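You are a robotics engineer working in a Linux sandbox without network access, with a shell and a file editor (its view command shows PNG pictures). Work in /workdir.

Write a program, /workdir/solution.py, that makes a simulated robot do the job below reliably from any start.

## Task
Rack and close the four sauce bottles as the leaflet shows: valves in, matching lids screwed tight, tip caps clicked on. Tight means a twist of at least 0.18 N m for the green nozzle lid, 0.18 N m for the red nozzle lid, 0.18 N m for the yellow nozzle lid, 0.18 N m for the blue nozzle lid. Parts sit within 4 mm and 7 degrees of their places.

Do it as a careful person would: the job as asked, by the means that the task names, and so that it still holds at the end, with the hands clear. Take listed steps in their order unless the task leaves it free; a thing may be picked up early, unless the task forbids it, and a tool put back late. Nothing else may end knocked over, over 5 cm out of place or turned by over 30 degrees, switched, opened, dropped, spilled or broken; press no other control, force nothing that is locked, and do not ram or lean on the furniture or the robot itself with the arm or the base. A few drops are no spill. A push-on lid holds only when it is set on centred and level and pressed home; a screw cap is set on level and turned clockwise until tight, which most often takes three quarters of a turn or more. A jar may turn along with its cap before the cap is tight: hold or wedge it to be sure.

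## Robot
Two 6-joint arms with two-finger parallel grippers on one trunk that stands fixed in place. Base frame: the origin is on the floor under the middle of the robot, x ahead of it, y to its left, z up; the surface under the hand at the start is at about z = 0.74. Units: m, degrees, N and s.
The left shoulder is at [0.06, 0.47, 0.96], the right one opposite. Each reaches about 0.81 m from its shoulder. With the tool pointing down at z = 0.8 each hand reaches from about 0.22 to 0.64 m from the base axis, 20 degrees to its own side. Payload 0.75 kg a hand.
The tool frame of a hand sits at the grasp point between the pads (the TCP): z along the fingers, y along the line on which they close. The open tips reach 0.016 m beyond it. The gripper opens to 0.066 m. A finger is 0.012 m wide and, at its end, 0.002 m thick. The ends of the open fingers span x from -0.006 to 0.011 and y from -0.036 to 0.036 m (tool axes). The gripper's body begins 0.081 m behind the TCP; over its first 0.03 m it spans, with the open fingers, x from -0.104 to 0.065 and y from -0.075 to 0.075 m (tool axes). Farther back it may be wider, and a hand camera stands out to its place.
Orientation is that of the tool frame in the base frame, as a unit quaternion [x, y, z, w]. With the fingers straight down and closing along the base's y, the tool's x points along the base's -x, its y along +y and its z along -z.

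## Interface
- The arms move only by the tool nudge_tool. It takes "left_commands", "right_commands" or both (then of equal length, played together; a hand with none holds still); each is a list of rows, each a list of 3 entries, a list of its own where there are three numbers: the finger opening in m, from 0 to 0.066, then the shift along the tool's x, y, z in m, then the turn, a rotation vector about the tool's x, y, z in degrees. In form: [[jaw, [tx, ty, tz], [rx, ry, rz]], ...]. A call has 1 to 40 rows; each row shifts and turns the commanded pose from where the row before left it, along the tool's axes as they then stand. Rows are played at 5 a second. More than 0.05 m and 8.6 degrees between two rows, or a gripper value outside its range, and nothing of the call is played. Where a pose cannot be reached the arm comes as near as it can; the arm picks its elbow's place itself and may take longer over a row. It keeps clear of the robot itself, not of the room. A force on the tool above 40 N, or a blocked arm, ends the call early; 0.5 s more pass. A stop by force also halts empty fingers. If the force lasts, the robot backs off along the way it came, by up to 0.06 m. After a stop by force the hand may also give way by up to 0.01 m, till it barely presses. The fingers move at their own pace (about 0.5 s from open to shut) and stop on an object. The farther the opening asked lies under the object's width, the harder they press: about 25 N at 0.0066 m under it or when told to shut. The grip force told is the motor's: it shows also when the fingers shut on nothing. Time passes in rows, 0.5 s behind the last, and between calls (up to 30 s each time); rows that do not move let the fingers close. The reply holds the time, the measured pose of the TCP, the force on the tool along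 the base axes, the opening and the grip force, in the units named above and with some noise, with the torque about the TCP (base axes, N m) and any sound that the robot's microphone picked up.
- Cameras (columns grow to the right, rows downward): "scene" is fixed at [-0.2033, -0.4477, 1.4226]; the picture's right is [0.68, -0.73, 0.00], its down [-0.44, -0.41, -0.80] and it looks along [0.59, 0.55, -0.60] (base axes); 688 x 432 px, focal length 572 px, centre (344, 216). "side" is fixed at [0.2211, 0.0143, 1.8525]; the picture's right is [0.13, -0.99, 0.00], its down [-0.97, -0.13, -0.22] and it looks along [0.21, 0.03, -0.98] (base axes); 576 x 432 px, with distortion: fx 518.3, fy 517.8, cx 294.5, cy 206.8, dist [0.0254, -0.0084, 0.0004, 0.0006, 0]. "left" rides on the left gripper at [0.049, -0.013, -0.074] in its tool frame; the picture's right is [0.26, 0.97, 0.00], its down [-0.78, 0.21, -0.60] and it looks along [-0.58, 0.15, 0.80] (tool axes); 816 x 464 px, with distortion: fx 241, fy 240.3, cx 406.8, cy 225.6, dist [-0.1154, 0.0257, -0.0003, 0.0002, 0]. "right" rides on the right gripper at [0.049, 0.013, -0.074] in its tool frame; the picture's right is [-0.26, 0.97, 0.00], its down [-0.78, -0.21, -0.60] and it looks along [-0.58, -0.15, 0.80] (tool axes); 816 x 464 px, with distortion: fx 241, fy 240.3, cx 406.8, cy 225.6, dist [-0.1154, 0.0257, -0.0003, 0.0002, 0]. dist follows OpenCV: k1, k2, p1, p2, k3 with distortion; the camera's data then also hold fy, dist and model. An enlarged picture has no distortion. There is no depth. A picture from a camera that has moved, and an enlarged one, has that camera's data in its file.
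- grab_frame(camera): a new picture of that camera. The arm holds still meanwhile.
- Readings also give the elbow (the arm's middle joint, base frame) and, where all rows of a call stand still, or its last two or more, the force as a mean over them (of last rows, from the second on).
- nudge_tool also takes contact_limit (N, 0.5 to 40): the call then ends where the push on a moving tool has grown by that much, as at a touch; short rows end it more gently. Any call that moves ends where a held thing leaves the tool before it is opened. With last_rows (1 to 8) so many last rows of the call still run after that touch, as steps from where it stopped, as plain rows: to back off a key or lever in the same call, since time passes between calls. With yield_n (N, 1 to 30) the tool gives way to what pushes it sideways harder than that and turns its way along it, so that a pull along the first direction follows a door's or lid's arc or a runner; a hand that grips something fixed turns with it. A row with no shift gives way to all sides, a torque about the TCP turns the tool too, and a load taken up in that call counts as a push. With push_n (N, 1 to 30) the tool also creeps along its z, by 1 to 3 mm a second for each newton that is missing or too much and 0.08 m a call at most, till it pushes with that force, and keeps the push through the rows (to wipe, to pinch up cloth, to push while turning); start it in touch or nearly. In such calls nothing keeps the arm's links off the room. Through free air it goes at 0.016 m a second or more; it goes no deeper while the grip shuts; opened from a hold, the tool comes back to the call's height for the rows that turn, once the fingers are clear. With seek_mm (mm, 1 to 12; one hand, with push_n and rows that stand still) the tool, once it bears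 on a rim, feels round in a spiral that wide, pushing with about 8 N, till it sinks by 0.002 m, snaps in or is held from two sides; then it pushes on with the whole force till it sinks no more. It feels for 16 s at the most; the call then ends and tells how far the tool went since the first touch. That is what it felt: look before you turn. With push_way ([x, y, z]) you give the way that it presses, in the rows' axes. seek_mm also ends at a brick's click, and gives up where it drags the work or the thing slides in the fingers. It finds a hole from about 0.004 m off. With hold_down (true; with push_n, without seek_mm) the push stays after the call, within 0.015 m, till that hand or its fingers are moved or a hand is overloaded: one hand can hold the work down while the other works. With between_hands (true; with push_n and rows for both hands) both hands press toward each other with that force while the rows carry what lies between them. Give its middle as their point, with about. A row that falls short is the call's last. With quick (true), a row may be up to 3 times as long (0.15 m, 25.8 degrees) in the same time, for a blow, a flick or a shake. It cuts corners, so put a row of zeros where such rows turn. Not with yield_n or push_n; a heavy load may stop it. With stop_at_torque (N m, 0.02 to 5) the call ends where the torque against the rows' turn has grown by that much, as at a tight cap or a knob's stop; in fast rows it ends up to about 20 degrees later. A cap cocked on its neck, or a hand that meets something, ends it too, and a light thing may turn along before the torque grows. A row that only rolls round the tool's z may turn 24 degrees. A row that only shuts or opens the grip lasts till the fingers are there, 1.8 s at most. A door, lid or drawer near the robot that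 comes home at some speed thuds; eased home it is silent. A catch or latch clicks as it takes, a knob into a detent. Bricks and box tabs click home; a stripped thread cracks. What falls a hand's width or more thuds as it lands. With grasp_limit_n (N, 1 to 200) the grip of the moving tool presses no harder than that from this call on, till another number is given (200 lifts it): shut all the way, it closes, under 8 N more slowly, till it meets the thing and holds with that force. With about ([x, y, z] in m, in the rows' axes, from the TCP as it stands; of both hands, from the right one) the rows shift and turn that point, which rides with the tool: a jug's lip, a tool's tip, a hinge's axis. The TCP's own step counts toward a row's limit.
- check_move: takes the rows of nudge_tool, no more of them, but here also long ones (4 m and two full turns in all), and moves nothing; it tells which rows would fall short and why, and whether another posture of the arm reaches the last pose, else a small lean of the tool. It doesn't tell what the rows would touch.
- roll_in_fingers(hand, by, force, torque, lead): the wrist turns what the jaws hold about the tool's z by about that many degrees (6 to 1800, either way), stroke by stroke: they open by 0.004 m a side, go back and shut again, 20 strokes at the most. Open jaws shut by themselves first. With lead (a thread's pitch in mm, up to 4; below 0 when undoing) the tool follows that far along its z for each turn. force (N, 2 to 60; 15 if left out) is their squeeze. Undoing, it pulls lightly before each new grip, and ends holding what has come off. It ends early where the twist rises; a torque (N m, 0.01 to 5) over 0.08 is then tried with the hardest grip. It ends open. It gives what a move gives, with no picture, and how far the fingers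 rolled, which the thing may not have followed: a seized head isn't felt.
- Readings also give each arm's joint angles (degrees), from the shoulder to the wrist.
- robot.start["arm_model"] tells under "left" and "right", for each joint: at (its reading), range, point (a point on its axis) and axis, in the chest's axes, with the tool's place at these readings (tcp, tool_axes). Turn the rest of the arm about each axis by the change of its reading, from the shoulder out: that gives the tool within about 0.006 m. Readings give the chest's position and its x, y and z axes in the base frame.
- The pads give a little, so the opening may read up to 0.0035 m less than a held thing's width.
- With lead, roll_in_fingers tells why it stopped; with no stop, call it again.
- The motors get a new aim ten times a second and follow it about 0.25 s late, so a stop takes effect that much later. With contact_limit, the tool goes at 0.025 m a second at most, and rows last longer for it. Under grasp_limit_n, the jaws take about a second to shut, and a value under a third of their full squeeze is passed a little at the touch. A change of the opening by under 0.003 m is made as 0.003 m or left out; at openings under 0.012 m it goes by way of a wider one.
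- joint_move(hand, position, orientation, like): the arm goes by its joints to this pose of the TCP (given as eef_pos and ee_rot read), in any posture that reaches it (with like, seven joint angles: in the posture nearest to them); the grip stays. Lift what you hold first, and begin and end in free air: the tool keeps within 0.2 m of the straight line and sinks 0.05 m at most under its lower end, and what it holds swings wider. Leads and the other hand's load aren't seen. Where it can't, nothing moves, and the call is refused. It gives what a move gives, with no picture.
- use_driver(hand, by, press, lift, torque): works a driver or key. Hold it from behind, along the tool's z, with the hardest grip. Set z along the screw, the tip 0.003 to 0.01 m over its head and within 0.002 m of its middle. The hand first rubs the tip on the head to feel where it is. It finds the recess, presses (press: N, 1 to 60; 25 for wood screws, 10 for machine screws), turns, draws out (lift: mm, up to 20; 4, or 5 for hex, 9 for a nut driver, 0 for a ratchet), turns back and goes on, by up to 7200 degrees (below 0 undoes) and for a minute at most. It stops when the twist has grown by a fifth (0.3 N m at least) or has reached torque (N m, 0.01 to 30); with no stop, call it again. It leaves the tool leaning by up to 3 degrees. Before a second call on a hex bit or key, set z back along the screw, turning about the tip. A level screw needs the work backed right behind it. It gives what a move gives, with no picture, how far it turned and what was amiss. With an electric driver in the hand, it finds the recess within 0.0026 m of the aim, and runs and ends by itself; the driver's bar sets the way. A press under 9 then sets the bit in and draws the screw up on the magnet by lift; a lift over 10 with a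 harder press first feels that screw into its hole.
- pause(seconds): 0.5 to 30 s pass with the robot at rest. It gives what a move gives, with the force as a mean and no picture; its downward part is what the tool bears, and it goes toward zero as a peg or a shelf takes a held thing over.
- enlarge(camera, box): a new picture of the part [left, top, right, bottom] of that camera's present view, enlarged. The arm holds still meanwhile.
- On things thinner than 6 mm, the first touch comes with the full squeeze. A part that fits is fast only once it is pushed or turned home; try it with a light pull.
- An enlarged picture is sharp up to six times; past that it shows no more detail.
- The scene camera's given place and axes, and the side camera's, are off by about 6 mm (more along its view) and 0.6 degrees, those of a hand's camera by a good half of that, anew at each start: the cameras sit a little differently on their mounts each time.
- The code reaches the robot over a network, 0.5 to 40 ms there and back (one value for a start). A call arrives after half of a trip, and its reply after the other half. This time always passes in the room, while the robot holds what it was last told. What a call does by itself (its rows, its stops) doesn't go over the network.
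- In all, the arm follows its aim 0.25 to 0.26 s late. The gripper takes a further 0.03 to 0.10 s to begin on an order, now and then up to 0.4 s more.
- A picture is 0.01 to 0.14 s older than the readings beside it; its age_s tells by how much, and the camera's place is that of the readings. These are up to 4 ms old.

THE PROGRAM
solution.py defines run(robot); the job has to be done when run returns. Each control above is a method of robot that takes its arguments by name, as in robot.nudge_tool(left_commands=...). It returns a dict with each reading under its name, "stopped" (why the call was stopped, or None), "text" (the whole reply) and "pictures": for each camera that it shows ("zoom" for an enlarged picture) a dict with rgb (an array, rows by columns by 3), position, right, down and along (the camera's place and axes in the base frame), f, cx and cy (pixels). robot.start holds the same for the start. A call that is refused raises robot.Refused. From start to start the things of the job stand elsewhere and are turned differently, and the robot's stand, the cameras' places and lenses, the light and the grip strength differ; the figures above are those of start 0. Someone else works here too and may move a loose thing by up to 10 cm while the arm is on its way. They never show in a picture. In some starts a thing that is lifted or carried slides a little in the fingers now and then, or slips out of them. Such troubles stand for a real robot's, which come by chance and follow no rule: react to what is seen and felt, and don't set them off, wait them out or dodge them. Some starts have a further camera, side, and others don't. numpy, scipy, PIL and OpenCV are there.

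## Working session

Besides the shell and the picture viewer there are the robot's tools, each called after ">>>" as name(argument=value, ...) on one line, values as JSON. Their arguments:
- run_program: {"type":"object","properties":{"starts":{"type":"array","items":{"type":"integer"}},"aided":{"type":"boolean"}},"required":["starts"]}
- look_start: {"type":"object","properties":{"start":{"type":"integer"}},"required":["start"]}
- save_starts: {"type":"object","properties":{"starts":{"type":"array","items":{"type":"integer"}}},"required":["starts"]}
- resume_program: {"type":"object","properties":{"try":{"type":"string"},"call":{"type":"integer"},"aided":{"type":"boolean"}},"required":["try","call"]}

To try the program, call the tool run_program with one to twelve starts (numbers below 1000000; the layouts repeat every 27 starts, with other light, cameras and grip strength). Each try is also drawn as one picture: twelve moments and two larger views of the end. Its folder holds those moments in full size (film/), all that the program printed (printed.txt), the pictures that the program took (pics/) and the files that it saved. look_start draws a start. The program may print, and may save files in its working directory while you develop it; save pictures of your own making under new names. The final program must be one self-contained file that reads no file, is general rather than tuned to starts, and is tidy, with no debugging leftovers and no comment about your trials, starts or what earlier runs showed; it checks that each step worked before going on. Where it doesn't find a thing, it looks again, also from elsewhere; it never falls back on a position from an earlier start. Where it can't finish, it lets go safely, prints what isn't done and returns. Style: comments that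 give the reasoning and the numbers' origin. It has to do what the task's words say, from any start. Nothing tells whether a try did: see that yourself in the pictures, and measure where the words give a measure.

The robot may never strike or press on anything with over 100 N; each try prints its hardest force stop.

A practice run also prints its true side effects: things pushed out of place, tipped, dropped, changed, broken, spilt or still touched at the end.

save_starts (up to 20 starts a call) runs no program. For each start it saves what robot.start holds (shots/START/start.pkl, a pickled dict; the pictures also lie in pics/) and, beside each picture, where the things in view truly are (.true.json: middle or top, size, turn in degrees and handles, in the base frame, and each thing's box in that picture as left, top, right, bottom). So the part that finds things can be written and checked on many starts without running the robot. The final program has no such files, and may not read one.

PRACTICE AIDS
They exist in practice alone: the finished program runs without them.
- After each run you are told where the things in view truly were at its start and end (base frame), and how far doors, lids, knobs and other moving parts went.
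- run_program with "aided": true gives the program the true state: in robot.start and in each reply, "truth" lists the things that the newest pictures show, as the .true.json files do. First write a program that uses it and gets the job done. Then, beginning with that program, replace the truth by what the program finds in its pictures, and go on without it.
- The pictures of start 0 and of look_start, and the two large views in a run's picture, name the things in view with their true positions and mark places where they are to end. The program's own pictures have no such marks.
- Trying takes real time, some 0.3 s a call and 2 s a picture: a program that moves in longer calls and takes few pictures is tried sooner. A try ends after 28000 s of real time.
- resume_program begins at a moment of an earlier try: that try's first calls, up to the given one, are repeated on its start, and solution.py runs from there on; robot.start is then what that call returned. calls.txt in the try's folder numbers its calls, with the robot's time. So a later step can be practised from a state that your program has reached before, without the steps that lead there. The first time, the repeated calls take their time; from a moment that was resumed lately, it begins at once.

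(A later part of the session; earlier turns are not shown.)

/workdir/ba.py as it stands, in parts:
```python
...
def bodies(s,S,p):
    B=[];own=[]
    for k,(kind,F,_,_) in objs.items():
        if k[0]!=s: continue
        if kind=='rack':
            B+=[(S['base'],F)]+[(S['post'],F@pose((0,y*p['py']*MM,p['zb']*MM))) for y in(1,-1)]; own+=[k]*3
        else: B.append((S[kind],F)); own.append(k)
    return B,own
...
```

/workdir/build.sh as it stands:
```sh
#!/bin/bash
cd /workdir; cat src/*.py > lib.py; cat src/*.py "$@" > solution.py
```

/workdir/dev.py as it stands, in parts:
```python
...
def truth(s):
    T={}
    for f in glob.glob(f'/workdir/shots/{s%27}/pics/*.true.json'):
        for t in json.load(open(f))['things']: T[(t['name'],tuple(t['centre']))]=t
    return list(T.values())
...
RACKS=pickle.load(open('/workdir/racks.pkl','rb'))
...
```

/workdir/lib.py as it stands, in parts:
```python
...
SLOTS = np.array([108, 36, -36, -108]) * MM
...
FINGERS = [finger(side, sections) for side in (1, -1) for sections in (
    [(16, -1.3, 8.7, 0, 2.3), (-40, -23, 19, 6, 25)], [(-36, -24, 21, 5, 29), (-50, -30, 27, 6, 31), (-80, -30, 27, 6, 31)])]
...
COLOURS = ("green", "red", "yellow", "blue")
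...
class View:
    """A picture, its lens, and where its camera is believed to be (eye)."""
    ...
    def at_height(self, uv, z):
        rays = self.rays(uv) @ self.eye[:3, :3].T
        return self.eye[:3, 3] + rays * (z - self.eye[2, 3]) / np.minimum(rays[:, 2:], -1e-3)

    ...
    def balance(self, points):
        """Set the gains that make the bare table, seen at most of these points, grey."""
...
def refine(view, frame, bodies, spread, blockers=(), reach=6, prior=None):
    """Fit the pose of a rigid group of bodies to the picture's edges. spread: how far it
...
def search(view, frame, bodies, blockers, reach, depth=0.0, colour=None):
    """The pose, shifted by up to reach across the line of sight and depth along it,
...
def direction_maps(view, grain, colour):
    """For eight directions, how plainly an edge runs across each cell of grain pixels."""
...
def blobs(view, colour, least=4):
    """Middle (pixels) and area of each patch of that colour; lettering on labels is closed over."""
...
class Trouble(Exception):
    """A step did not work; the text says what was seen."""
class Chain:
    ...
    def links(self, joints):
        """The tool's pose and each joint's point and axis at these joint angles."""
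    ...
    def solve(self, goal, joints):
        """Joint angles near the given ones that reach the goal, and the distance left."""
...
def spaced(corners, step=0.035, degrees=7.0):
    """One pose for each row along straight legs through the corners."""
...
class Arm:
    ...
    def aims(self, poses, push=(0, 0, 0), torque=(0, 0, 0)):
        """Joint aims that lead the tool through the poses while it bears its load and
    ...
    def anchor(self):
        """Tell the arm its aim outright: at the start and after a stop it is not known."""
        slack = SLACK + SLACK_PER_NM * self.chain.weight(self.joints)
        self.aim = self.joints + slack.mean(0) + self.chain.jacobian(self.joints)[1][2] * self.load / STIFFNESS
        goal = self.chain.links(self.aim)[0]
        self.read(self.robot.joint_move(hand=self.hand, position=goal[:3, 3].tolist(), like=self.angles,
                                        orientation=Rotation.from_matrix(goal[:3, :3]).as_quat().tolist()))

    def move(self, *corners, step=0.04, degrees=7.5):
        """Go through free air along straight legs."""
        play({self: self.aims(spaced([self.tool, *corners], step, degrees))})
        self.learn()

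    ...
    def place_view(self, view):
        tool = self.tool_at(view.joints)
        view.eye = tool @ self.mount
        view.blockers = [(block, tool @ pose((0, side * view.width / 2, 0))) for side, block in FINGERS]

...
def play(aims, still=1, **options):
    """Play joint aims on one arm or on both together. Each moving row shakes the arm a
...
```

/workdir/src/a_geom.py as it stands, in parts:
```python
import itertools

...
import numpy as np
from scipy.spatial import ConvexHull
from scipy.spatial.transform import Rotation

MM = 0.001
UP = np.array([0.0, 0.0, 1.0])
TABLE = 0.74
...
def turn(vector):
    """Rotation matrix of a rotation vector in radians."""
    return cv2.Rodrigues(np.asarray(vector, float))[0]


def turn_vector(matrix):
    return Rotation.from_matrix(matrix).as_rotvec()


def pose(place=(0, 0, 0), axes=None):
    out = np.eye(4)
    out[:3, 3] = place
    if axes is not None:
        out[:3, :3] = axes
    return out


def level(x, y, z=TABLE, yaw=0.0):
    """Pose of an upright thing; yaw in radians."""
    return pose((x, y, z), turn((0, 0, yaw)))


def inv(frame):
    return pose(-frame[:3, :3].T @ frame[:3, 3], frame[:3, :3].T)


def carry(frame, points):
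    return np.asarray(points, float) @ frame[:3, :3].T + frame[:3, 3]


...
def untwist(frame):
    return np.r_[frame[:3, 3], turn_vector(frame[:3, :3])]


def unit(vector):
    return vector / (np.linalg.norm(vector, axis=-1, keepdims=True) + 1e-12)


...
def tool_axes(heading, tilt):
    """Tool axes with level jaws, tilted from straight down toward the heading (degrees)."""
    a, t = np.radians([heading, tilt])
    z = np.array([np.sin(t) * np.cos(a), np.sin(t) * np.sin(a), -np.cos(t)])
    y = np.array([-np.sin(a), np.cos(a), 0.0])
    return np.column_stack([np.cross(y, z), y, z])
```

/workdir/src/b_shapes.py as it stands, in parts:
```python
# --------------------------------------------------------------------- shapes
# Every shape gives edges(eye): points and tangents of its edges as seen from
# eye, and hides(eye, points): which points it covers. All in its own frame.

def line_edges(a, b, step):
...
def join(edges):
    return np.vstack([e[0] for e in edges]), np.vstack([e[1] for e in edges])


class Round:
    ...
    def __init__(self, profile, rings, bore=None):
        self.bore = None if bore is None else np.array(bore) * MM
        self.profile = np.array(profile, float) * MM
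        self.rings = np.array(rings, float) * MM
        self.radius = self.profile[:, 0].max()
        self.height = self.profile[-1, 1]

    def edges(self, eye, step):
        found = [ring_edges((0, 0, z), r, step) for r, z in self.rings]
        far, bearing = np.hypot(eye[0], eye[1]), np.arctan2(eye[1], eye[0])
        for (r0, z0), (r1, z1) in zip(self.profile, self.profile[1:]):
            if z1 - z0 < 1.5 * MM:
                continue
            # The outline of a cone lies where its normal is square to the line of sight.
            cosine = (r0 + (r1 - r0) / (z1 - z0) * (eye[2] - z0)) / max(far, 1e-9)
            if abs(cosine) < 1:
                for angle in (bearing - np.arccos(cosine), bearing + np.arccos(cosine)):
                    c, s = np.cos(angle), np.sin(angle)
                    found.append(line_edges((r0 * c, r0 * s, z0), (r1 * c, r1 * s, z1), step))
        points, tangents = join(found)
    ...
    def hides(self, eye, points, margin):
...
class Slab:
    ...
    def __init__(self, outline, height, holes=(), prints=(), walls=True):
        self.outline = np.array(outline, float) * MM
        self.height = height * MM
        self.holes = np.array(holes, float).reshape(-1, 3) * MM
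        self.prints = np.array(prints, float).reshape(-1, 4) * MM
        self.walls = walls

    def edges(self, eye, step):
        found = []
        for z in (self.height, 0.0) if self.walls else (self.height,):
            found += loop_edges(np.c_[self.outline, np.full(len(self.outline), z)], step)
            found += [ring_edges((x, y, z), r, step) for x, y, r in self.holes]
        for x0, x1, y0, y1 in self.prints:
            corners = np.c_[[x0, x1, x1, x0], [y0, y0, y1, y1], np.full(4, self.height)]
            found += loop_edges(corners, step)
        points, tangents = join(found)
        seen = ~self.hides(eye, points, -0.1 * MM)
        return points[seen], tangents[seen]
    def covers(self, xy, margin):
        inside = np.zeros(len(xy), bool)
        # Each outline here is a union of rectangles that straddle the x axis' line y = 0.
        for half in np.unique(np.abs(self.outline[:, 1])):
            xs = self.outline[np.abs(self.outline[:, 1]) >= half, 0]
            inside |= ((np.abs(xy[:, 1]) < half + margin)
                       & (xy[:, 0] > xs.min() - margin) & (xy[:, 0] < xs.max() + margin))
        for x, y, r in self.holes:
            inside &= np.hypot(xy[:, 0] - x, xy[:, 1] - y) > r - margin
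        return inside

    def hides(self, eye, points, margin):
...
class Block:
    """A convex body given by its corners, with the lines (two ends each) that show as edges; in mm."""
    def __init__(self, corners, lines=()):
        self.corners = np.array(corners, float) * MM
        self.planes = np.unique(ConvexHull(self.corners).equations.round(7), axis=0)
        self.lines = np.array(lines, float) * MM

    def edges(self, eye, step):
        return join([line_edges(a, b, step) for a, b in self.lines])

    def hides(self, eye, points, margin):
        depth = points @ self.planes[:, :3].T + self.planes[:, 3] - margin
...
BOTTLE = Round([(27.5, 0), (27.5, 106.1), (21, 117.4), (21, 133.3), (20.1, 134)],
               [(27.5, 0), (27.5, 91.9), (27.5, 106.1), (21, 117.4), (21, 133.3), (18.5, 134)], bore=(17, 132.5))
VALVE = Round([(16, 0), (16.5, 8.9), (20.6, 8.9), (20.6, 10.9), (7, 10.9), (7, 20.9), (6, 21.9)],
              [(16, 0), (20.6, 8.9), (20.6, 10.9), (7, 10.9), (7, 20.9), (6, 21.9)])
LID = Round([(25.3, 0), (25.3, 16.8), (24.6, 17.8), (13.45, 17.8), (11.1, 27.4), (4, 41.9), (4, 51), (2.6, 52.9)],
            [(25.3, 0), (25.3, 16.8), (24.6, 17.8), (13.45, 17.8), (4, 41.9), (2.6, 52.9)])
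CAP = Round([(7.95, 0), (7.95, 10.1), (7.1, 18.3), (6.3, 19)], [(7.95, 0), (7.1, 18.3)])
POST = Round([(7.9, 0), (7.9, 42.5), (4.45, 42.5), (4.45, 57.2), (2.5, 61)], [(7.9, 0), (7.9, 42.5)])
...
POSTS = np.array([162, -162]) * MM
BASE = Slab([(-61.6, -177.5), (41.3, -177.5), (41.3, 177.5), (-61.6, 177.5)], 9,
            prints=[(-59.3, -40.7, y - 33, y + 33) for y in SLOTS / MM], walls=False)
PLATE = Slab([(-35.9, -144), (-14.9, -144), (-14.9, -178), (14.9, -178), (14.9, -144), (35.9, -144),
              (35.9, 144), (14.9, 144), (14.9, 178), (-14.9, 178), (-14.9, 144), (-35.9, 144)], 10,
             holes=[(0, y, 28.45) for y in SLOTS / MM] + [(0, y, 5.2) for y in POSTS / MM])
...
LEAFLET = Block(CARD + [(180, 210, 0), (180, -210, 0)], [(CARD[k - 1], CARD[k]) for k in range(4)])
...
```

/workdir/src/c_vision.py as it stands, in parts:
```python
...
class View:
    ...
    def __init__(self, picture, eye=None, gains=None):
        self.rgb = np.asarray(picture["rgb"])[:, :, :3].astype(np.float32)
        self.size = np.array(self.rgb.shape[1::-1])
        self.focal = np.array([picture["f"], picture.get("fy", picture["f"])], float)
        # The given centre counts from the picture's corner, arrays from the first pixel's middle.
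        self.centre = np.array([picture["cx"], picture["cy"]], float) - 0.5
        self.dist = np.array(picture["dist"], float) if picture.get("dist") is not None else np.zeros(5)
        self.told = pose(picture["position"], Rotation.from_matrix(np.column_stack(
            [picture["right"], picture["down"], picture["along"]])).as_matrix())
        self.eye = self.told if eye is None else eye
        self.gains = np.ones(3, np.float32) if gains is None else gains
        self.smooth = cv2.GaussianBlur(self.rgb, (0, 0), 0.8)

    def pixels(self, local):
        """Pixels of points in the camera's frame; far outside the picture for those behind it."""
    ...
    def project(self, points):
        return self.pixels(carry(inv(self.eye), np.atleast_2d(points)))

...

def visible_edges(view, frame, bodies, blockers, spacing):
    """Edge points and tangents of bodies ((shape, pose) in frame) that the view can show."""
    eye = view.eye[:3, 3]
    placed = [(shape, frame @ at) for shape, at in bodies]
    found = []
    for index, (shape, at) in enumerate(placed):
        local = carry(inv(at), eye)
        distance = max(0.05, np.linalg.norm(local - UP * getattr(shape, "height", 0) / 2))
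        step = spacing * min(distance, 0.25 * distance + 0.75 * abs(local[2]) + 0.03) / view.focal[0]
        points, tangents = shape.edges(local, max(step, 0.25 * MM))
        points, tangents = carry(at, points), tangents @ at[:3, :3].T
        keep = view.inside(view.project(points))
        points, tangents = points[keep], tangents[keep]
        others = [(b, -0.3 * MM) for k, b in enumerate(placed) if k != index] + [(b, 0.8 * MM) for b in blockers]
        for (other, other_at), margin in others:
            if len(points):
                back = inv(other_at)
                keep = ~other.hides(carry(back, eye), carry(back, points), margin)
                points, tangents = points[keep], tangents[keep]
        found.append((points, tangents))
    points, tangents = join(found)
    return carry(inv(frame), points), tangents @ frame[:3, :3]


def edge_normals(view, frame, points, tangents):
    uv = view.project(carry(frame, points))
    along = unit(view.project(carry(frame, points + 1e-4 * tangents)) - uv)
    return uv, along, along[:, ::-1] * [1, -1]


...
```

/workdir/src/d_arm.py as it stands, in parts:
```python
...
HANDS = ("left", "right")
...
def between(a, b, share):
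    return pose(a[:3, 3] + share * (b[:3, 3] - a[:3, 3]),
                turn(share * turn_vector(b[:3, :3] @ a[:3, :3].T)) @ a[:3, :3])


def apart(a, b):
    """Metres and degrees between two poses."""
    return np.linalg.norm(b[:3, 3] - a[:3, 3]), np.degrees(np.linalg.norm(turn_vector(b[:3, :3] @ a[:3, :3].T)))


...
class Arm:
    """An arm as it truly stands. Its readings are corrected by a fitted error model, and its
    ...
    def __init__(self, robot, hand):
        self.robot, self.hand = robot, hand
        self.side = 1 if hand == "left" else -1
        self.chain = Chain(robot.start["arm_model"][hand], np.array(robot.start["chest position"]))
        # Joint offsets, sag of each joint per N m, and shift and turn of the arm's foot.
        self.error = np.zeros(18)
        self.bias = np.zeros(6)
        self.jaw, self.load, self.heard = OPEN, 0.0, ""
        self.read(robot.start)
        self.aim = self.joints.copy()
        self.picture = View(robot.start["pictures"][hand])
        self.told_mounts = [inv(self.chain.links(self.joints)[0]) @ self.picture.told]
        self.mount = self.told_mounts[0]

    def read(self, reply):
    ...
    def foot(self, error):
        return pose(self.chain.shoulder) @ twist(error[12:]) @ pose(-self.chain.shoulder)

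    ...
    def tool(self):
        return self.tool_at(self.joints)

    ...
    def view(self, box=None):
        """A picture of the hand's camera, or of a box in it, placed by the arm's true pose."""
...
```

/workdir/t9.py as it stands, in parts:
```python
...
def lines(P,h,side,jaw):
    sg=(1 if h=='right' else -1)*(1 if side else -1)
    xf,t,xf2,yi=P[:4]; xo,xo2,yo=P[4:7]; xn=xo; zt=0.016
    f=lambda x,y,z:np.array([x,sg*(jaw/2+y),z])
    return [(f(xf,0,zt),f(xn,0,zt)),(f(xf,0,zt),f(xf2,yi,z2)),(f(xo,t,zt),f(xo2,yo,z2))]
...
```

```bash
cd /workdir; python3 - <<'E'
import re
s=open('src/b_shapes.py').read()
s=s.replace('''# Every shape gives edges(eye): points and tangents of its edges as seen from
# eye, and hides(eye, points): which points it covers. All in its own frame.
''','''# Every shape gives, in its own frame: edges(eye), the points and tangents of its edges as
# seen from eye; hides(eye, points), which points it covers; distance(points), how far
# they are from it; and corners, which enclose it.
''')
s=s.replace('''        self.height = self.profile[-1, 1]

    def edges''','''        self.height = self.profile[-1, 1]
        self.corners = np.array([(r * np.cos(a), r * np.sin(a), z) for r, z in self.profile
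                                 for a in np.arange(8) * np.pi / 4])

    def distance(self, points):
        flat = np.stack([np.hypot(points[:, 0], points[:, 1]), points[:, 2]], 1)
        starts, spans = self.profile[:-1], np.diff(self.profile, axis=0)
        offsets = flat[:, None] - starts
        share = np.clip((offsets * spans).sum(2) / (spans ** 2).sum(1), 0, 1)
        wall = np.linalg.norm(offsets - share[..., None] * spans, axis=2).min(1)
        inside = flat[:, 0] < np.interp(flat[:, 1], self.profile[:, 1], self.profile[:, 0])
        return np.where(inside, np.maximum(np.maximum(flat[:, 1] - self.height, -flat[:, 1]), -wall), wall)

    def edges''')
s=s.replace('''        self.walls = walls

''','''        self.walls = walls
        self.corners = np.array([(x, y, z) for x, y in self.outline for z in (0, self.height)])
        # Each outline here is a union of rectangles that straddle the line y = 0.
        spans = [(half, self.outline[np.abs(self.outline[:, 1]) >= half, 0])
                 for half in np.unique(np.abs(self.outline[:, 1]))]
        self.boxes = [(np.array([xs.min(), -half, 0]), np.array([xs.max(), half, self.height])) for half, xs in spans]

    def distance(self, points):
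        beyond = [np.maximum(low - points, points - high) for low, high in self.boxes]
        return np.min([np.linalg.norm(np.maximum(b, 0), axis=1) + np.minimum(b.max(1), 0) for b in beyond], axis=0)

''')
a=s.index("        # Each outline here is a union of rectangles that straddle the x axis'"); b=s.index("        for x, y, r in self.holes:\n            inside")
s=s[:a]+'''        for low, high in self.boxes:
            inside |= ((xy > low[:2] - margin) & (xy < high[:2] + margin)).all(1)
'''+s[b:]
s=s.replace('''        self.lines = np.array(lines, float) * MM

''','''        self.lines = np.array(lines, float) * MM

    def distance(self, points):
        return (points @ self.planes[:, :3].T + self.planes[:, 3]).max(1)

''')
s+='''
# The fingers' outline against the table, wide open: the tip's edge, the far inner and the near outer edge.
FINGER_LINES = [[(x, side * (33 + y), z) for x, y, z in ends] for side in (1, -1) for ends in (
    [(-0.94, 0, 16), (8.65, 0, 16)], [(-0.94, 0, 16), (-10.15, 2.57, -10)], [(8.65, 2.59, 16), (13.99, 13.92, -10)])]


class Wires:
    """Lines (two ends each, in mm) that hide nothing."""

    def __init__(self, lines):
        self.lines = np.array(lines, float) * MM
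        self.corners = self.lines.reshape(-1, 3)

    edges = Block.edges


BODIES = {kind: [(shape, pose())] for kind, shape in dict(
    bottle=BOTTLE, valve=VALVE, lid=LID, cap=CAP, plate=PLATE, leaflet=LEAFLET, fingers=Wires(FINGER_LINES)).items()}
BODIES["rack"] = [(BASE, pose())] + [(POST, pose((0, y, BASE.height))) for y in POSTS]


class Thing:
    """A rigid thing and the pose at which it is believed to be."""

    def __init__(self, kind, frame, colour=None):
        self.kind, self.frame, self.colour = kind, frame, colour
        self.name = kind if colour in (None, "orange") else f"{colour} {kind}"
        self.bodies = BODIES[kind]
        self.shape = self.bodies[0][0]

    @property
    def place(self):
        return self.frame[:3, 3]

    def placed(self):
        return [(shape, self.frame @ at) for shape, at in self.bodies]

    def corners(self):
        return np.vstack([carry(at, shape.corners) for shape, at in self.placed()])


def bodies_of(things, but=()):
    return [body for thing in things if thing not in but for body in thing.placed()]
'''
open('src/b_shapes.py','w').write(s)

s=open('src/c_vision.py').read()
s=s.replace('''        self.smooth = cv2.GaussianBlur(self.rgb, (0, 0), 0.8)
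''','''        self.smooth = cv2.GaussianBlur(self.rgb, (0, 0), 0.8)
        self.blockers = []
''')
a=s.index("def visible_edges"); b=s.index("def edge_normals")
s=s[:a]+'''def in_sight(view, points, blockers, margin):
    """Which points lie in the picture, behind none of the blockers ((shape, pose), grown by margin)."""
    eye = view.eye[:3, 3]
    seen = view.inside(view.project(points))
    rays = unit(points - eye)
    for shape, at in blockers:
        middle = (shape.corners.min(0) + shape.corners.max(0)) / 2
        radius = np.linalg.norm(shape.corners - middle, axis=1).max() + abs(margin)
        near = seen & (np.linalg.norm(np.cross(rays, carry(at, middle) - eye), axis=1) < radius)
        if near.any():
            back = inv(at)
            seen[near] = ~shape.hides(carry(back, eye), carry(back, points[near]), margin)
    return seen


def visible_edges(view, frame, bodies, blockers, spacing):
    """Edge points and tangents of bodies ((shape, pose) in frame) that the view can show."""
    placed = [(shape, frame @ at) for shape, at in bodies]
    found = []
    for index, (shape, at) in enumerate(placed):
        local = carry(inv(at), view.eye[:3, 3])
        distance = max(0.05, np.linalg.norm(local - shape.corners.mean(0)))
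        step = spacing * min(distance, 0.25 * distance + 0.75 * abs(local[2]) + 0.03) / view.focal[0]
        points, tangents = shape.edges(local, max(step, 0.25 * MM))
        points, tangents = carry(at, points), tangents @ at[:3, :3].T
        keep = in_sight(view, points, placed[:index] + placed[index + 1:], -0.3 * MM)
        keep[keep] = in_sight(view, points[keep], list(blockers) + view.blockers, 0.8 * MM)
        found.append((points[keep], tangents[keep]))
    points, tangents = join(found)
    return carry(inv(frame), points), tangents @ frame[:3, :3]


'''+s[b:]
open('src/c_vision.py','w').write(s)
E
cat > src/e_plan.py <<'E'


# ------------------------------------------------------------------- planning

# Upper arm, forearm, and wrist to TCP, from the arm's model.
UPPER_ARM, FOREARM, HAND = 0.3059, 0.3, 0.1997
# Balls (x, y, z, radius in mm, tool axes) that cover a shut finger and the gripper's body,
# after pictures of one hand taken from the side.
FINGER_BALLS = np.array([(1.5, 1.3, 14, 2.3), (6.5, 1.3, 14, 2.3), (-1, 3.5, 7, 3.5), (8, 3.5, 7, 3.5),
                         (-3, 6, -2, 5), (8, 6, -2, 5), (-6, 9, -13, 7), (9, 9, -13, 7),
                         (-10, 12, -27, 10), (9, 12, -27, 10), (-16, 17, -45, 14), (13, 17, -45, 14),
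                         (-16, 18, -65, 15), (13, 18, -65, 15)]) * MM
BODY_BALLS = np.array([(x, y, -95, 17) for x in (-30, 14) for y in (-62, -31, 0, 31, 62)]
                      + [(54, 14, -91, 18), (54, -14, -91, 18), (-62, 0, -122, 30), (-95, 0, -125, 34),
                         (-116, 0, -125, 30), (0, 0, -135, 42), (0, 0, -185, 42)]) * MM


def box(x0, x1, y0, y1, top):
    return Block([(x / MM, y / MM, z / MM) for x in (x0, x1) for y in (y0, y1) for z in (0.3, top)]), pose()


# The table, and the plank that carries the arms, as the fixed cameras show them.
FURNITURE = [box(-1, 2, -2, 2, TABLE), box(-1, 0.17, -2, 2, 0.835)]


def posture(arm, tools):
    """For many tool poses: elbow, wrist, and whether the arm takes them with ease. The
    wrist stays bent, since near straight its two rolls would have to spin."""
    shoulder, z = arm.chain.shoulder, tools[:, :3, 2]
    wrist = tools[:, :3, 3] - HAND * z
    span = wrist - shoulder
    length = np.linalg.norm(span, axis=1)
    outward = unit(span * [1, 1, 0])
    rise = np.arcsin(span[:, 2] / length) + np.arccos(np.clip(
        (UPPER_ARM ** 2 + length ** 2 - FOREARM ** 2) / (2 * UPPER_ARM * length), -1, 1))
    elbow = shoulder + UPPER_ARM * (np.cos(rise)[:, None] * outward + np.sin(rise)[:, None] * UP)
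    forearm = unit(wrist - elbow)
    hinge = unit(np.cross(forearm, z))
    cosines = [(forearm * z).sum(1), (hinge * np.cross(UP, outward)).sum(1), (hinge * tools[:, :3, 1]).sum(1)]
    bend, arm_roll, hand_roll = np.degrees(np.arccos(np.clip(cosines, -1, 1)))
    easy = ((length < arm.reach) & (length > 0.25) & (np.hypot(span[:, 0], span[:, 1]) > 0.12)
            & (bend > 22) & (bend < 118) & (arm_roll < 100) & (hand_roll < 160))
    return elbow, wrist, easy


def arm_balls(arm, tools, jaw, held=None):
    """Middles (pose, ball, axis) and radii of the balls that cover an arm and what it holds."""
    own = [(FINGER_BALLS + [0, jaw / 2, 0, 0]) * [1, side, 1, 1] for side in (1, -1)] + [BODY_BALLS]
    if held is not None:
        thing, in_hand = held
        own.append(np.c_[carry(in_hand, thing.shape.corners), np.full(len(thing.shape.corners), 2 * MM)])
    own = np.vstack(own)
    middles = own[:, :3] @ tools[:, :3, :3].transpose(0, 2, 1) + tools[:, None, :3, 3]
    elbow, wrist, _ = posture(arm, tools)
    shares = np.linspace(0, 1, 6)[:, None]
    forearm = wrist[:, None] + shares * (elbow - wrist)[:, None]
    return np.concatenate([middles, forearm], axis=1), np.r_[own[:, 3], np.full(len(shares), 0.04)]


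def clearance(arm, tools, jaw, obstacles, held=None, other=None):
    """For each tool pose, the least gap (up to 0.04 m) between the arm with what it holds and
    the obstacles or the other arm; -1 where the arm does not take the pose with ease."""
    tools = np.reshape(tools, (-1, 4, 4))
    easy = posture(arm, np.linalg.inv(arm.foot(arm.error)) @ tools)[2]
    gaps = np.full(len(tools), -1.0)
    if not easy.any():
        return gaps
    middles, radii = arm_balls(arm, tools[easy], jaw, held)
    points, radii = middles.reshape(-1, 3), np.tile(radii, len(middles))
    least = np.full(len(points), 0.04)
    for shape, at in obstacles:
        corners = carry(at, shape.corners)
        near = np.flatnonzero(points[:, 2] - radii < corners[:, 2].max() + 0.04)
        near = near[np.maximum(corners.min(0) - points[near], points[near] - corners.max(0)).max(1) < radii[near] + 0.04]
        if len(near):
            least[near] = np.minimum(least[near], shape.distance(carry(inv(at), points[near])) - radii[near])
    if other is not None:
        theirs, sizes = arm_balls(other, other.tool[None], other.jaw)
        near = np.flatnonzero((np.abs(points - theirs[0].mean(0)) < np.ptp(theirs[0], axis=0) + 0.15).all(1))
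        if len(near):
            # The robot keeps some room between its arms by itself, so leave it 0.02 m more.
            least[near] = np.minimum(least[near], (cdist(points[near], theirs[0]) - sizes).min(1) - radii[near] - 0.02)
    gaps[easy] = least.reshape(len(middles), -1).min(1)
    return gaps


def along(a, b, step=0.012):
    """Poses at short steps on the straight leg from a to b; the hand's body is 0.15 m from its TCP."""
    length, angle = apart(a, b)
    shares = np.linspace(0, 1, int((length + 0.15 * np.radians(angle)) / step) + 2)[:, None]
    poses = np.tile(np.eye(4), (len(shares), 1, 1))
    poses[:, :3, 3] = a[:3, 3] + shares * (b[:3, 3] - a[:3, 3])
    poses[:, :3, :3] = Rotation.from_rotvec(shares * turn_vector(b[:3, :3] @ a[:3, :3].T)).as_matrix() @ a[:3, :3]
    return poses


def route(start, goal, gaps, upright, margin=0.015):
    """Corners of a short path along which gaps(poses) keeps the margin, or None. Near its ends
    it may pass as close as they stand. With upright, the tool turns about the vertical only."""
    ends = np.array([start, goal])
    end_gaps = gaps(ends)

    def free(a, b):
        poses = along(a, b)
        from_ends = cdist(poses[:, :3, 3], ends[:, :3, 3])
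        needed = np.minimum(margin, (end_gaps - 1 * MM + 0.15 * from_ends).min(1))
        # An arm that has come to rest just beyond its easy reach may leave from there.
        return ((gaps(poses) >= np.minimum(needed, np.where(from_ends[:, 0] < 0.02, 1, margin)))
                | ((end_gaps[0] < 0) & (from_ends[:, 0] < 0.01))).all()

    if end_gaps[1] < 0:
        return None
    if free(start, goal):
        return [goal]
    dice = np.random.default_rng(0)
    nodes = [start, goal]
    for spread in (0.04, 0.08, 0.14):
        fresh = [pose(UP * spread * k) @ end for end in ends for k in (0.7, 1.4)]
        for share in np.clip(dice.uniform(-0.3, 1.3, 250), 0, 1):
            node = between(start, goal, share)
            node[:3, 3] += spread * (dice.normal(size=3) + UP)
            node[:3, :3] = turn(UP * dice.normal() * 3 * spread) @ node[:3, :3]
            if not upright:
                node[:3, :3] = node[:3, :3] @ turn((0, dice.normal() * 2 * spread, 0))
            fresh.append(node)
        fresh = np.array(fresh)
        nodes += list(fresh[gaps(fresh) >= margin][:45])
        turns = Rotation.from_matrix(np.array(nodes)[:, :3, :3]).as_quat()
        angles = 2 * np.arccos(np.clip(np.abs(turns @ turns.T), 0, 1))
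        places = np.array(nodes)[:, :3, 3]
        # Each corner costs about as much time as 0.08 m of travel.
        costs = np.where(angles < 2.5, np.maximum(cdist(places, places), 0.3 * angles) + 0.08, np.inf)
        checked = set()
        for _ in range(150):
            before = dijkstra(costs, indices=0, return_predecessors=True)[1]
            if before[1] < 0:
                break
            path = [1]
            while path[0] != 0:
                path.insert(0, before[path[0]])
            for i, j in zip(path, path[1:]):
                if (i, j) not in checked and not free(nodes[i], nodes[j]):
                    costs[i, j] = costs[j, i] = np.inf
                    break
                checked.add((i, j))
            else:
                return [nodes[k] for k in path[1:]]
    return None
E
python3 - <<'E'
s=open('/workdir/src/a_geom.py').read()
s=s.replace("from scipy.spatial import ConvexHull\n","from scipy.sparse.csgraph import dijkstra\nfrom scipy.spatial import ConvexHull\nfrom scipy.spatial.distance import cdist\n")
open('/workdir/src/a_geom.py','w').write(s)
s=open('/workdir/src/d_arm.py').read()
s=s.replace('''        self.bias = np.zeros(6)
''','''        self.bias = np.zeros(6)
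        # The arm is straight at 0.606 m from shoulder to wrist; this leaves room for corrections.
        self.reach = 0.597
''')
open('/workdir/src/d_arm.py','w').write(s)
E
./build.sh; cat > t20.py <<'E'
from dev import *
class R0:
    def __init__(s,st): s.start=st
st=pickle.load(open('shots/0/start.pkl','rb')); A=[Arm(R0(st),h) for h in HANDS]
for s in range(27):
    x,y,a=RACKS[s]; F=level(x,y); pl=[t for t in truth(s) if 'plate' in t['name']][0]; P=level(*pl['centre'][:2],yaw=np.radians(pl['yaw']+90))
    if P[0,0]<0: P=P@level(0,0,0,np.pi)
    o=[]
    for arm in A:
        ok=[]
        for t in range(0,75,5):
            G=pose((0,arm.side*0.160,0.016),tool_axes(-90*arm.side,t))
            T=np.array([P@G,pose((0,0,0.08))@F@G,pose((0,0,0.05))@F@G,pose((0,0,0.08))@P@G])
            if posture(arm,T)[2].all(): ok.append(t)
        o.append((ok[0],ok[-1]) if ok else None)
        ok=[]
        for t in range(0,75,5):
            G=pose((0,0,0.016),tool_axes(0,t))
            T=np.array([P@G,pose((0,0,0.08))@F@G,pose((0,0,0.05))@F@G,pose((0,0,0.08))@P@G])
            if posture(arm,T)[2].all(): ok.append(t)
        o.append((ok[0],ok[-1]) if ok else None)
    print(s,np.round([x,y],3),'tabs',o[0],o[2],'web',o[1],o[3])
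E
python3 t20.py
```

```text
0 [0.563 0.035] tabs (0, 70) (10, 65) web (30, 70) None
1 [0.445 0.04 ] tabs (0, 45) (0, 45) web (0, 70) (25, 70)
2 [0.51  0.039] tabs (0, 55) (0, 55) web (15, 70) (45, 70)
3 [ 0.459 -0.054] tabs (0, 40) (0, 50) web (35, 70) (0, 70)
4 [0.575 0.043] tabs (0, 70) (20, 65) web (35, 70) None
5 [0.456 0.087] tabs (0, 45) (0, 45) web (0, 65) None
6 [0.464 0.034] tabs (0, 35) (0, 45) web (5, 70) (30, 70)
7 [0.498 0.034] tabs (0, 60) (0, 50) web (15, 70) (40, 70)
8 [ 0.463 -0.015] tabs (0, 45) (0, 45) web (20, 70) (10, 70)
9 [ 0.461 -0.022] tabs (0, 45) (0, 45) web (25, 70) (5, 70)
10 [ 0.555 -0.116] tabs (30, 55) (0, 70) web None (10, 55)
11 [0.555 0.047] tabs (0, 70) (10, 70) web (25, 70) None
12 [0.563 0.095] tabs (0, 70) (30, 65) web (15, 65) None
13 [0.464 0.02 ] tabs (0, 35) (0, 45) web (10, 70) (25, 70)
14 [ 0.566 -0.018] tabs (10, 60) (0, 70) web (60, 70) (40, 70)
15 [ 0.512 -0.113] tabs (15, 50) (0, 55) web None (0, 60)
16 [ 0.613 -0.015] tabs (35, 70) (25, 70) web None (60, 70)
17 [ 0.563 -0.028] tabs (10, 70) (0, 65) web (65, 70) (35, 70)
18 [0.503 0.026] tabs (0, 50) (0, 70) web (15, 70) (35, 70)
19 [ 0.52 -0.06] tabs (0, 50) (0, 60) web None (10, 70)
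20 [ 0.611 -0.006] tabs (30, 65) (25, 70) web None None
21 [0.453 0.097] tabs (0, 45) (0, 40) web (0, 65) None
22 [0.466 0.082] tabs (0, 45) (0, 45) web (0, 65) None
23 [0.518 0.025] tabs (0, 60) (0, 55) web (20, 70) (40, 70)
24 [0.52  0.035] tabs (0, 65) (0, 50) web (20, 70) (50, 70)
25 [ 0.569 -0.015] tabs (10, 70) (0, 70) web (55, 70) (40, 70)
26 [0.523 0.025] tabs (0, 55) (0, 55) web (25, 70) (50, 70)
```

```bash
cd /workdir; cat > src/f_scene.py <<'E'


# ------------------------------------------------------ finding and calibrating

# How far an arm's errors may go: joint offsets, sag per N m, shift and turn of its foot.
ARM_SPREAD = np.r_[np.radians([1, 1.5, 1.5, 3, 3, 3, 0.01, 0.2, 0.3, 0.7, 1, 0.01]), [6 * MM] * 3, np.radians([0.5] * 3)]
# What that error model leaves unexplained of a camera's place and aim.
EYE_SPREAD = np.r_[[0.5 * MM] * 3, np.radians([0.1] * 3)]
# Points of the table that are mostly bare, for the grey balance.
BARE = np.array([(x, y, TABLE) for x in np.arange(0.25, 0.65, 0.015) for y in np.arange(-0.3, 0.4, 0.015)])


def lever(point, pivot):
    """How a shift and turn of the pivot shifts and turns the point."""
    out = np.eye(6)
    out[:3, 3:] = np.cross(np.eye(3), point - pivot).T
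    return out


def spread_of(thing, across, upward, degrees):
    """How far a thing may be off along and about its own axes; a round one shows no yaw."""
    tilt = np.radians(degrees)
    return np.array([across, across, upward, tilt, tilt, 1.0 if isinstance(thing.shape, Round) else tilt])


def racks_by_labels(view):
    """Poses of the rack at which at least three of its four labels are seen in their row."""
    spots = [blobs(view, colour, 12) for colour in COLOURS]
    spots = [view.at_height(s[:, :2], TABLE + BASE.height) if len(s) else np.full((1, 3), 9.0) for s in spots]
    found = []
    for i, j in itertools.combinations(range(4), 2):
        for a, b in itertools.product(spots[i], spots[j]):
            way = (a - b) / (SLOTS[i] - SLOTS[j])
            scale = np.linalg.norm(way)
            if 0.75 < scale < 1.35 and way[1] > 0.9 * scale:
                row = a + np.outer(SLOTS - SLOTS[i], way)
                misses = np.array([np.linalg.norm(s - p, axis=1).min() for s, p in zip(spots, row)])
                if (misses < 0.012).sum() >= 3:
                    # A row that seems too long is nearer to the camera than the table was thought to be.
                    middle = view.eye[:3, 3] + (row.mean(0) - view.eye[:3, 3]) / scale
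                    frame = level(*middle, np.arctan2(-way[0], way[1])) @ pose((-BASE.prints[0, :2].mean(), 0, -BASE.height))
                    found.append((np.minimum(misses, 0.012).sum(), frame))
    return [frame for _, frame in sorted(found, key=lambda entry: entry[0])]


def fit_thing(view, thing, blockers, reach, spread, frame=None):
    """Search for a thing within reach of its believed pose, then fit it to the edges."""
    frame = thing.frame if frame is None else frame
    found = search(view, frame, thing.bodies, blockers, reach, reach, thing.colour) if reach else frame
    fit = refine(view, found, thing.bodies, spread, blockers, reach=8, prior=frame)
    return refine(view, fit.frame, thing.bodies, spread, blockers, reach=3, prior=frame)


def fit_mount(arm, views):
    """Where the camera sits on the hand, from the open fingers' outline. In the mean of
    several pictures the fingers stay sharp and all behind them is blurred."""
    view = copy.copy(views[0])
    view.smooth = np.mean([v.smooth for v in views], axis=0)
    view.eye, view.blockers = arm.told_mounts[0], []
    bodies, spread = BODIES["fingers"], [4 * MM] * 3 + [0.003] * 3
    found = search(view, pose(), bodies, (), 0.008, 0.014)
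    fit = refine(view, refine(view, found, bodies, spread).frame, bodies, spread, reach=3, prior=found)
    if fit.share < 0.6:
        raise Trouble(f"the {arm.hand} camera does not show its fingers plainly")
    arm.mount = inv(fit.frame) @ view.eye


def sweep(view_list, thing, frames, blockers):
    """For each of many poses of a thing, how plainly its edges show in the views."""
    total, counted = np.zeros(len(frames)), np.zeros(len(frames))
    for view in view_list:
        points, tangents = visible_edges(view, thing.frame, thing.bodies, (), 14)
        if len(points) < 8:
            continue
        maps = direction_maps(view, 2.0, None)
        ends = [(p @ frames[:, :3, :3].transpose(0, 2, 1) + frames[:, None, :3, 3]).reshape(-1, 3)
                for p in (points, points + 1e-3 * tangents)]
        uv, ahead = view.project(ends[0]), view.project(ends[1])
        bins = np.rint(np.arctan2(uv[:, 0] - ahead[:, 0], ahead[:, 1] - uv[:, 1]) / np.pi * len(maps)).astype(int)
        seen = view.inside(uv) & np.tile(in_sight(view, carry(thing.frame, points), blockers, 0), len(frames))
        cells = ((uv + 0.5) / 2 * seen[:, None]).astype(int)
        total += (maps[bins % len(maps), cells[:, 1], cells[:, 0]] * seen).reshape(len(frames), -1).sum(1)
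        counted += seen.reshape(len(frames), -1).sum(1)
    return total / (counted + 10)


def adjust(arms, sightings):
    """Fit the arms' errors and the upright things' places and yaws to all sightings, each a
    view, a thing, its pose in that camera's frame, and the covariance of that pose."""
    things = list(dict.fromkeys(sighting[1] for sighting in sightings))
    first = 18 * len(arms)
    stiffness = np.r_[np.tile(ARM_SPREAD ** -2.0, len(arms)), np.full(3 * len(things), 1.0)]
    for doubt in (1e4, 100, 20, 12, 12):
        normal = np.diag(stiffness)
        force = -stiffness * np.r_[np.ravel([arm.error for arm in arms]), np.zeros(3 * len(things))]
        for view in {id(s[0]): s[0] for s in sightings}.values():
            view.arm.place_view(view)
        for view, thing, seen, covariance in sightings:
            arm, at = view.arm, view.eye @ seen
            miss = np.r_[at[:3, 3] - thing.place, turn_vector(at[:3, :3] @ thing.frame[:3, :3].T)]
            axes, eye = np.kron(np.eye(2), at[:3, :3]), lever(at[:3, 3], view.eye[:3, 3])
            weight = np.linalg.inv(axes @ covariance @ axes.T + eye * EYE_SPREAD ** 2 @ eye.T)
            # A sighting that disagrees with the rest counts for less.
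            weight /= 1 + miss @ weight @ miss / doubt
            _, points, hinges = arm.chain.links(view.joints + arm.error[:6])
            joints = np.hstack([np.cross(hinges, at[:3, 3] - points), hinges]).T
            slopes = np.zeros((6, len(force)))
            own, its = 18 * arms.index(arm), first + 3 * things.index(thing)
            slopes[:, own:own + 18] = np.hstack(
                [joints, joints * arm.chain.weight(view.joints), lever(at[:3, 3], arm.chain.shoulder)])
            slopes[[0, 1, 5], [its, its + 1, its + 2]] = -1
            normal += slopes.T @ weight @ slopes
            force -= slopes.T @ weight @ miss
        step = np.linalg.solve(normal, force)
        for arm, change in zip(arms, step[:first].reshape(-1, 18)):
            arm.error = arm.error + change
        for thing, (x, y, yaw) in zip(things, step[first:].reshape(-1, 3)):
            thing.frame = pose(thing.place + (x, y, 0), turn(UP * yaw) @ thing.frame[:3, :3])
E
sed -i 's/^import itertools/import copy\nimport itertools/' src/a_geom.py
cat > src/g_job.py <<'E'


# -------------------------------------------------------------------- the job

# Where each arm looks from: x and y from the rack's middle (y toward its own side), height,
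# heading (toward its own side) and tilt. The poses differ in every joint, so that the
# pictures tell the joints' errors apart, and together they cover that half of the table.
LOOKOUTS = [(-0.13, 0.10, 0.99, -20, 12), (-0.17, 0.02, 0.96, -15, 35), (-0.16, 0.15, 0.95, -50, 45),
            (-0.06, 0.18, 0.97, -65, 22), (-0.10, 0.03, 0.96, 15, 20), (-0.24, 0.05, 1.02, -25, 0),
            (-0.22, 0.30, 1.04, 0, 10), (0.0, 0.27, 1.04, -5, 18), (-0.03, 0.40, 1.06, -75, 15)]


class Job:
    def __init__(self, robot):
        self.robot = robot
        self.arms = [Arm(robot, hand) for hand in HANDS]
        self.things, self.views, self.sightings = [], [], []
        self.rack = self.plate = self.leaflet = None

    def other(self, arm):
        return self.arms[1 - self.arms.index(arm)]

    def in_reach(self, arm, goal):
        """The goal, drawn toward the shoulder as far as is needed."""
        inward = unit((arm.chain.shoulder - goal[:3, 3]) * [1, 1, 0])
        poses = np.array([pose(inward * pull) @ goal for pull in np.arange(0, 0.25, 0.01)])
        easy = posture(arm, pose(-inward * 0.01) @ poses)[2]
        return poses[easy.argmax()] if easy.any() else None

    def home(self, arm):
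        """High on the arm's own side, out of the other's way."""
        return pose((0.36, 0.42 * arm.side, 1.09), tool_axes(-10 * arm.side, 10))

    def sight(self, view, thing, reach, spread, frame=None):
        """Note where a view shows a thing; tells whether it does."""
        fit = fit_thing(view, thing, bodies_of(self.things, [thing]), reach, spread, frame)
        if fit.share > 0.45 and fit.count > 25:
            self.sightings.append((view, thing, inv(view.eye) @ fit.frame, fit.covariance))
            return True
        return False

    def sight_rack(self, view):
        spread = spread_of(self.rack, 0.02, 0.02, 4)
        return any(self.sight(view, self.rack, 0.008, spread, frame) for frame in racks_by_labels(view)[:1] + [None])

    def find_rack(self):
        for arm, x, y in itertools.product(self.arms, (0.34, 0.27, 0.41), (0.12, 0.2)):
            arm.move(pose((x, y * arm.side, 1.05), tool_axes(-15 * arm.side, 15)))
            view = arm.view()
            view.balance(BARE)
            for frame in racks_by_labels(view)[:1]:
                self.rack = Thing("rack", level(*frame[:2, 3]))
                if self.sight_rack(view):
                    self.things.append(self.rack)
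                    return
            arm.move(self.home(arm))
        raise Trouble("the rack's base is not to be seen")

    def look_around(self, arm):
        views = []
        for x, y, z, heading, tilt in LOOKOUTS:
            place = (max(self.rack.place[0] + x, 0.27), self.rack.place[1] + y * arm.side, z)
            goal = self.in_reach(arm, pose(place, tool_axes(heading * arm.side, tilt)))
            if goal is None:
                continue
            arm.move(goal)
            views.append(arm.view())
            views[-1].balance(BARE)
            arm.picture.gains = np.median([view.gains for view in views], axis=0)
            if self.sight_rack(views[-1]):
                adjust(self.arms, self.sightings)
        arm.move(self.home(arm))
        fit_mount(arm, views)
        adjust(self.arms, self.sightings)
        self.views += views
E
cat > exp/devwrap.py <<'E'


# ======================= DEV ONLY =======================
import pickle as _pk, time as _tm, os as _os, traceback as _tb, sys as _sys, types as _ty, io as _io
class Logged:
    def __init__(s, robot, n0=0):
        s._r=robot; s.start=robot.start; s.Refused=robot.Refused; s.n=n0; s.t0=_tm.time(); s.truth=robot.start.get('truth')
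        s.f=open('calls.pkl','wb'); s._dump('start',{},robot.start)
    def _dump(s,name,k,r):
        q=r if isinstance(r,str) else {**{a:b for a,b in r.items() if a!='pictures'},'pictures':{c:{a:b for a,b in v.items() if a!='rgb'} for c,v in r.get('pictures',{}).items()}}
        _pk.dump((s.n,name,k,q,_tm.time()-s.t0),s.f); s.f.flush()
    def __getattr__(s,name):
        if name.startswith('_'): raise AttributeError(name)
        def call(**k):
            s.n+=1
            try: r=getattr(s._r,name)(**k)
            except s._r.Refused as e: s._dump(name,k,str(e)); raise
            s._dump(name,k,r); NOW[0]=s.n
            if r.get('truth'): s.truth=r['truth']
            return r
        return call
_LOG=[None]; NOW=[0]
def log(*a):
    if _LOG[0] is None: _LOG[0]=open('dev.txt','w')
    print(f'[{NOW[0]}]',*[np.round(x,4).tolist() if isinstance(x,(np.ndarray,float)) else x for x in a],file=_LOG[0],flush=True)
_NAMED={}
def _named():
    G=globals(); N={k:v for k,v in G.items() if isinstance(v,type) and v.__module__==__name__ or type(v).__name__ in('Round','Slab','Block','Wires')}
    N.update({('BODIES',k):v for k,v in BODIES.items()}); N.update({('FINGERS',k):v[1] for k,v in enumerate(FINGERS)}); return N
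def _mk(c): return c.__new__(c)
class _P(_pk.Pickler):
    def __init__(s,f,robot): super().__init__(f); s.ids={id(v):k for k,v in _named().items()}; s.ids[id(robot)]='robot'; s.ids[id(_mk)]='_mk'
    def persistent_id(s,o): return s.ids.get(id(o))
    def reducer_override(s,o):
        if isinstance(o,View):
            d={k:v for k,v in o.__dict__.items() if k not in('smooth','hsv','rgb','cache')}; d['rgb']=o.rgb.astype(np.uint8); return _mk,(View,),d
        return NotImplemented
class _U(_pk.Unpickler):
    def __init__(s,f,robot): super().__init__(f); s.N=_named(); s.N['robot']=robot; s.N['_mk']=_mk
    def persistent_load(s,k): return s.N[k]
def _setstate(s,d): s.__dict__.update(d); s.rgb=s.rgb.astype(np.float32); s.smooth=cv2.GaussianBlur(s.rgb,(0,0),0.8)
def save_job(job,tag):
    with open(f'job_{tag}_{job.robot.n}.pkl','wb') as f: _P(f,job.robot).dump(job)
    log('checkpoint',tag)
def load_job(path,robot=None):
    View.__setstate__=_setstate
    try: return _U(open(path,'rb'),robot).load()
    finally: del View.__setstate__
E
cat > exp/e10.py <<'E'
def run(robot):
    robot=Logged(robot); job=Job(robot)
    try:
        for arm in job.arms: arm.anchor()
        play({arm:arm.aims(spaced([arm.tool,pose(UP*max(0,1.05-arm.tool[2,3]))@arm.tool,job.home(arm)],0.04,7.5)) for arm in job.arms})
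        job.find_rack(); log('rack',job.rack.place)
        for arm in job.arms:
            job.look_around(arm); log(arm.hand,len(job.sightings),np.degrees(arm.error[:12]).round(2),arm.error[12:],untwist(inv(arm.told_mounts[0])@arm.mount))
    except Exception: print(_tb.format_exc())
    save_job(job,'look'); print(robot.n,_tm.time()-robot.t0,_tm.process_time())
E
./build.sh exp/devwrap.py exp/e10.py; python3 -c "import solution"
```

```text
(no output)
```

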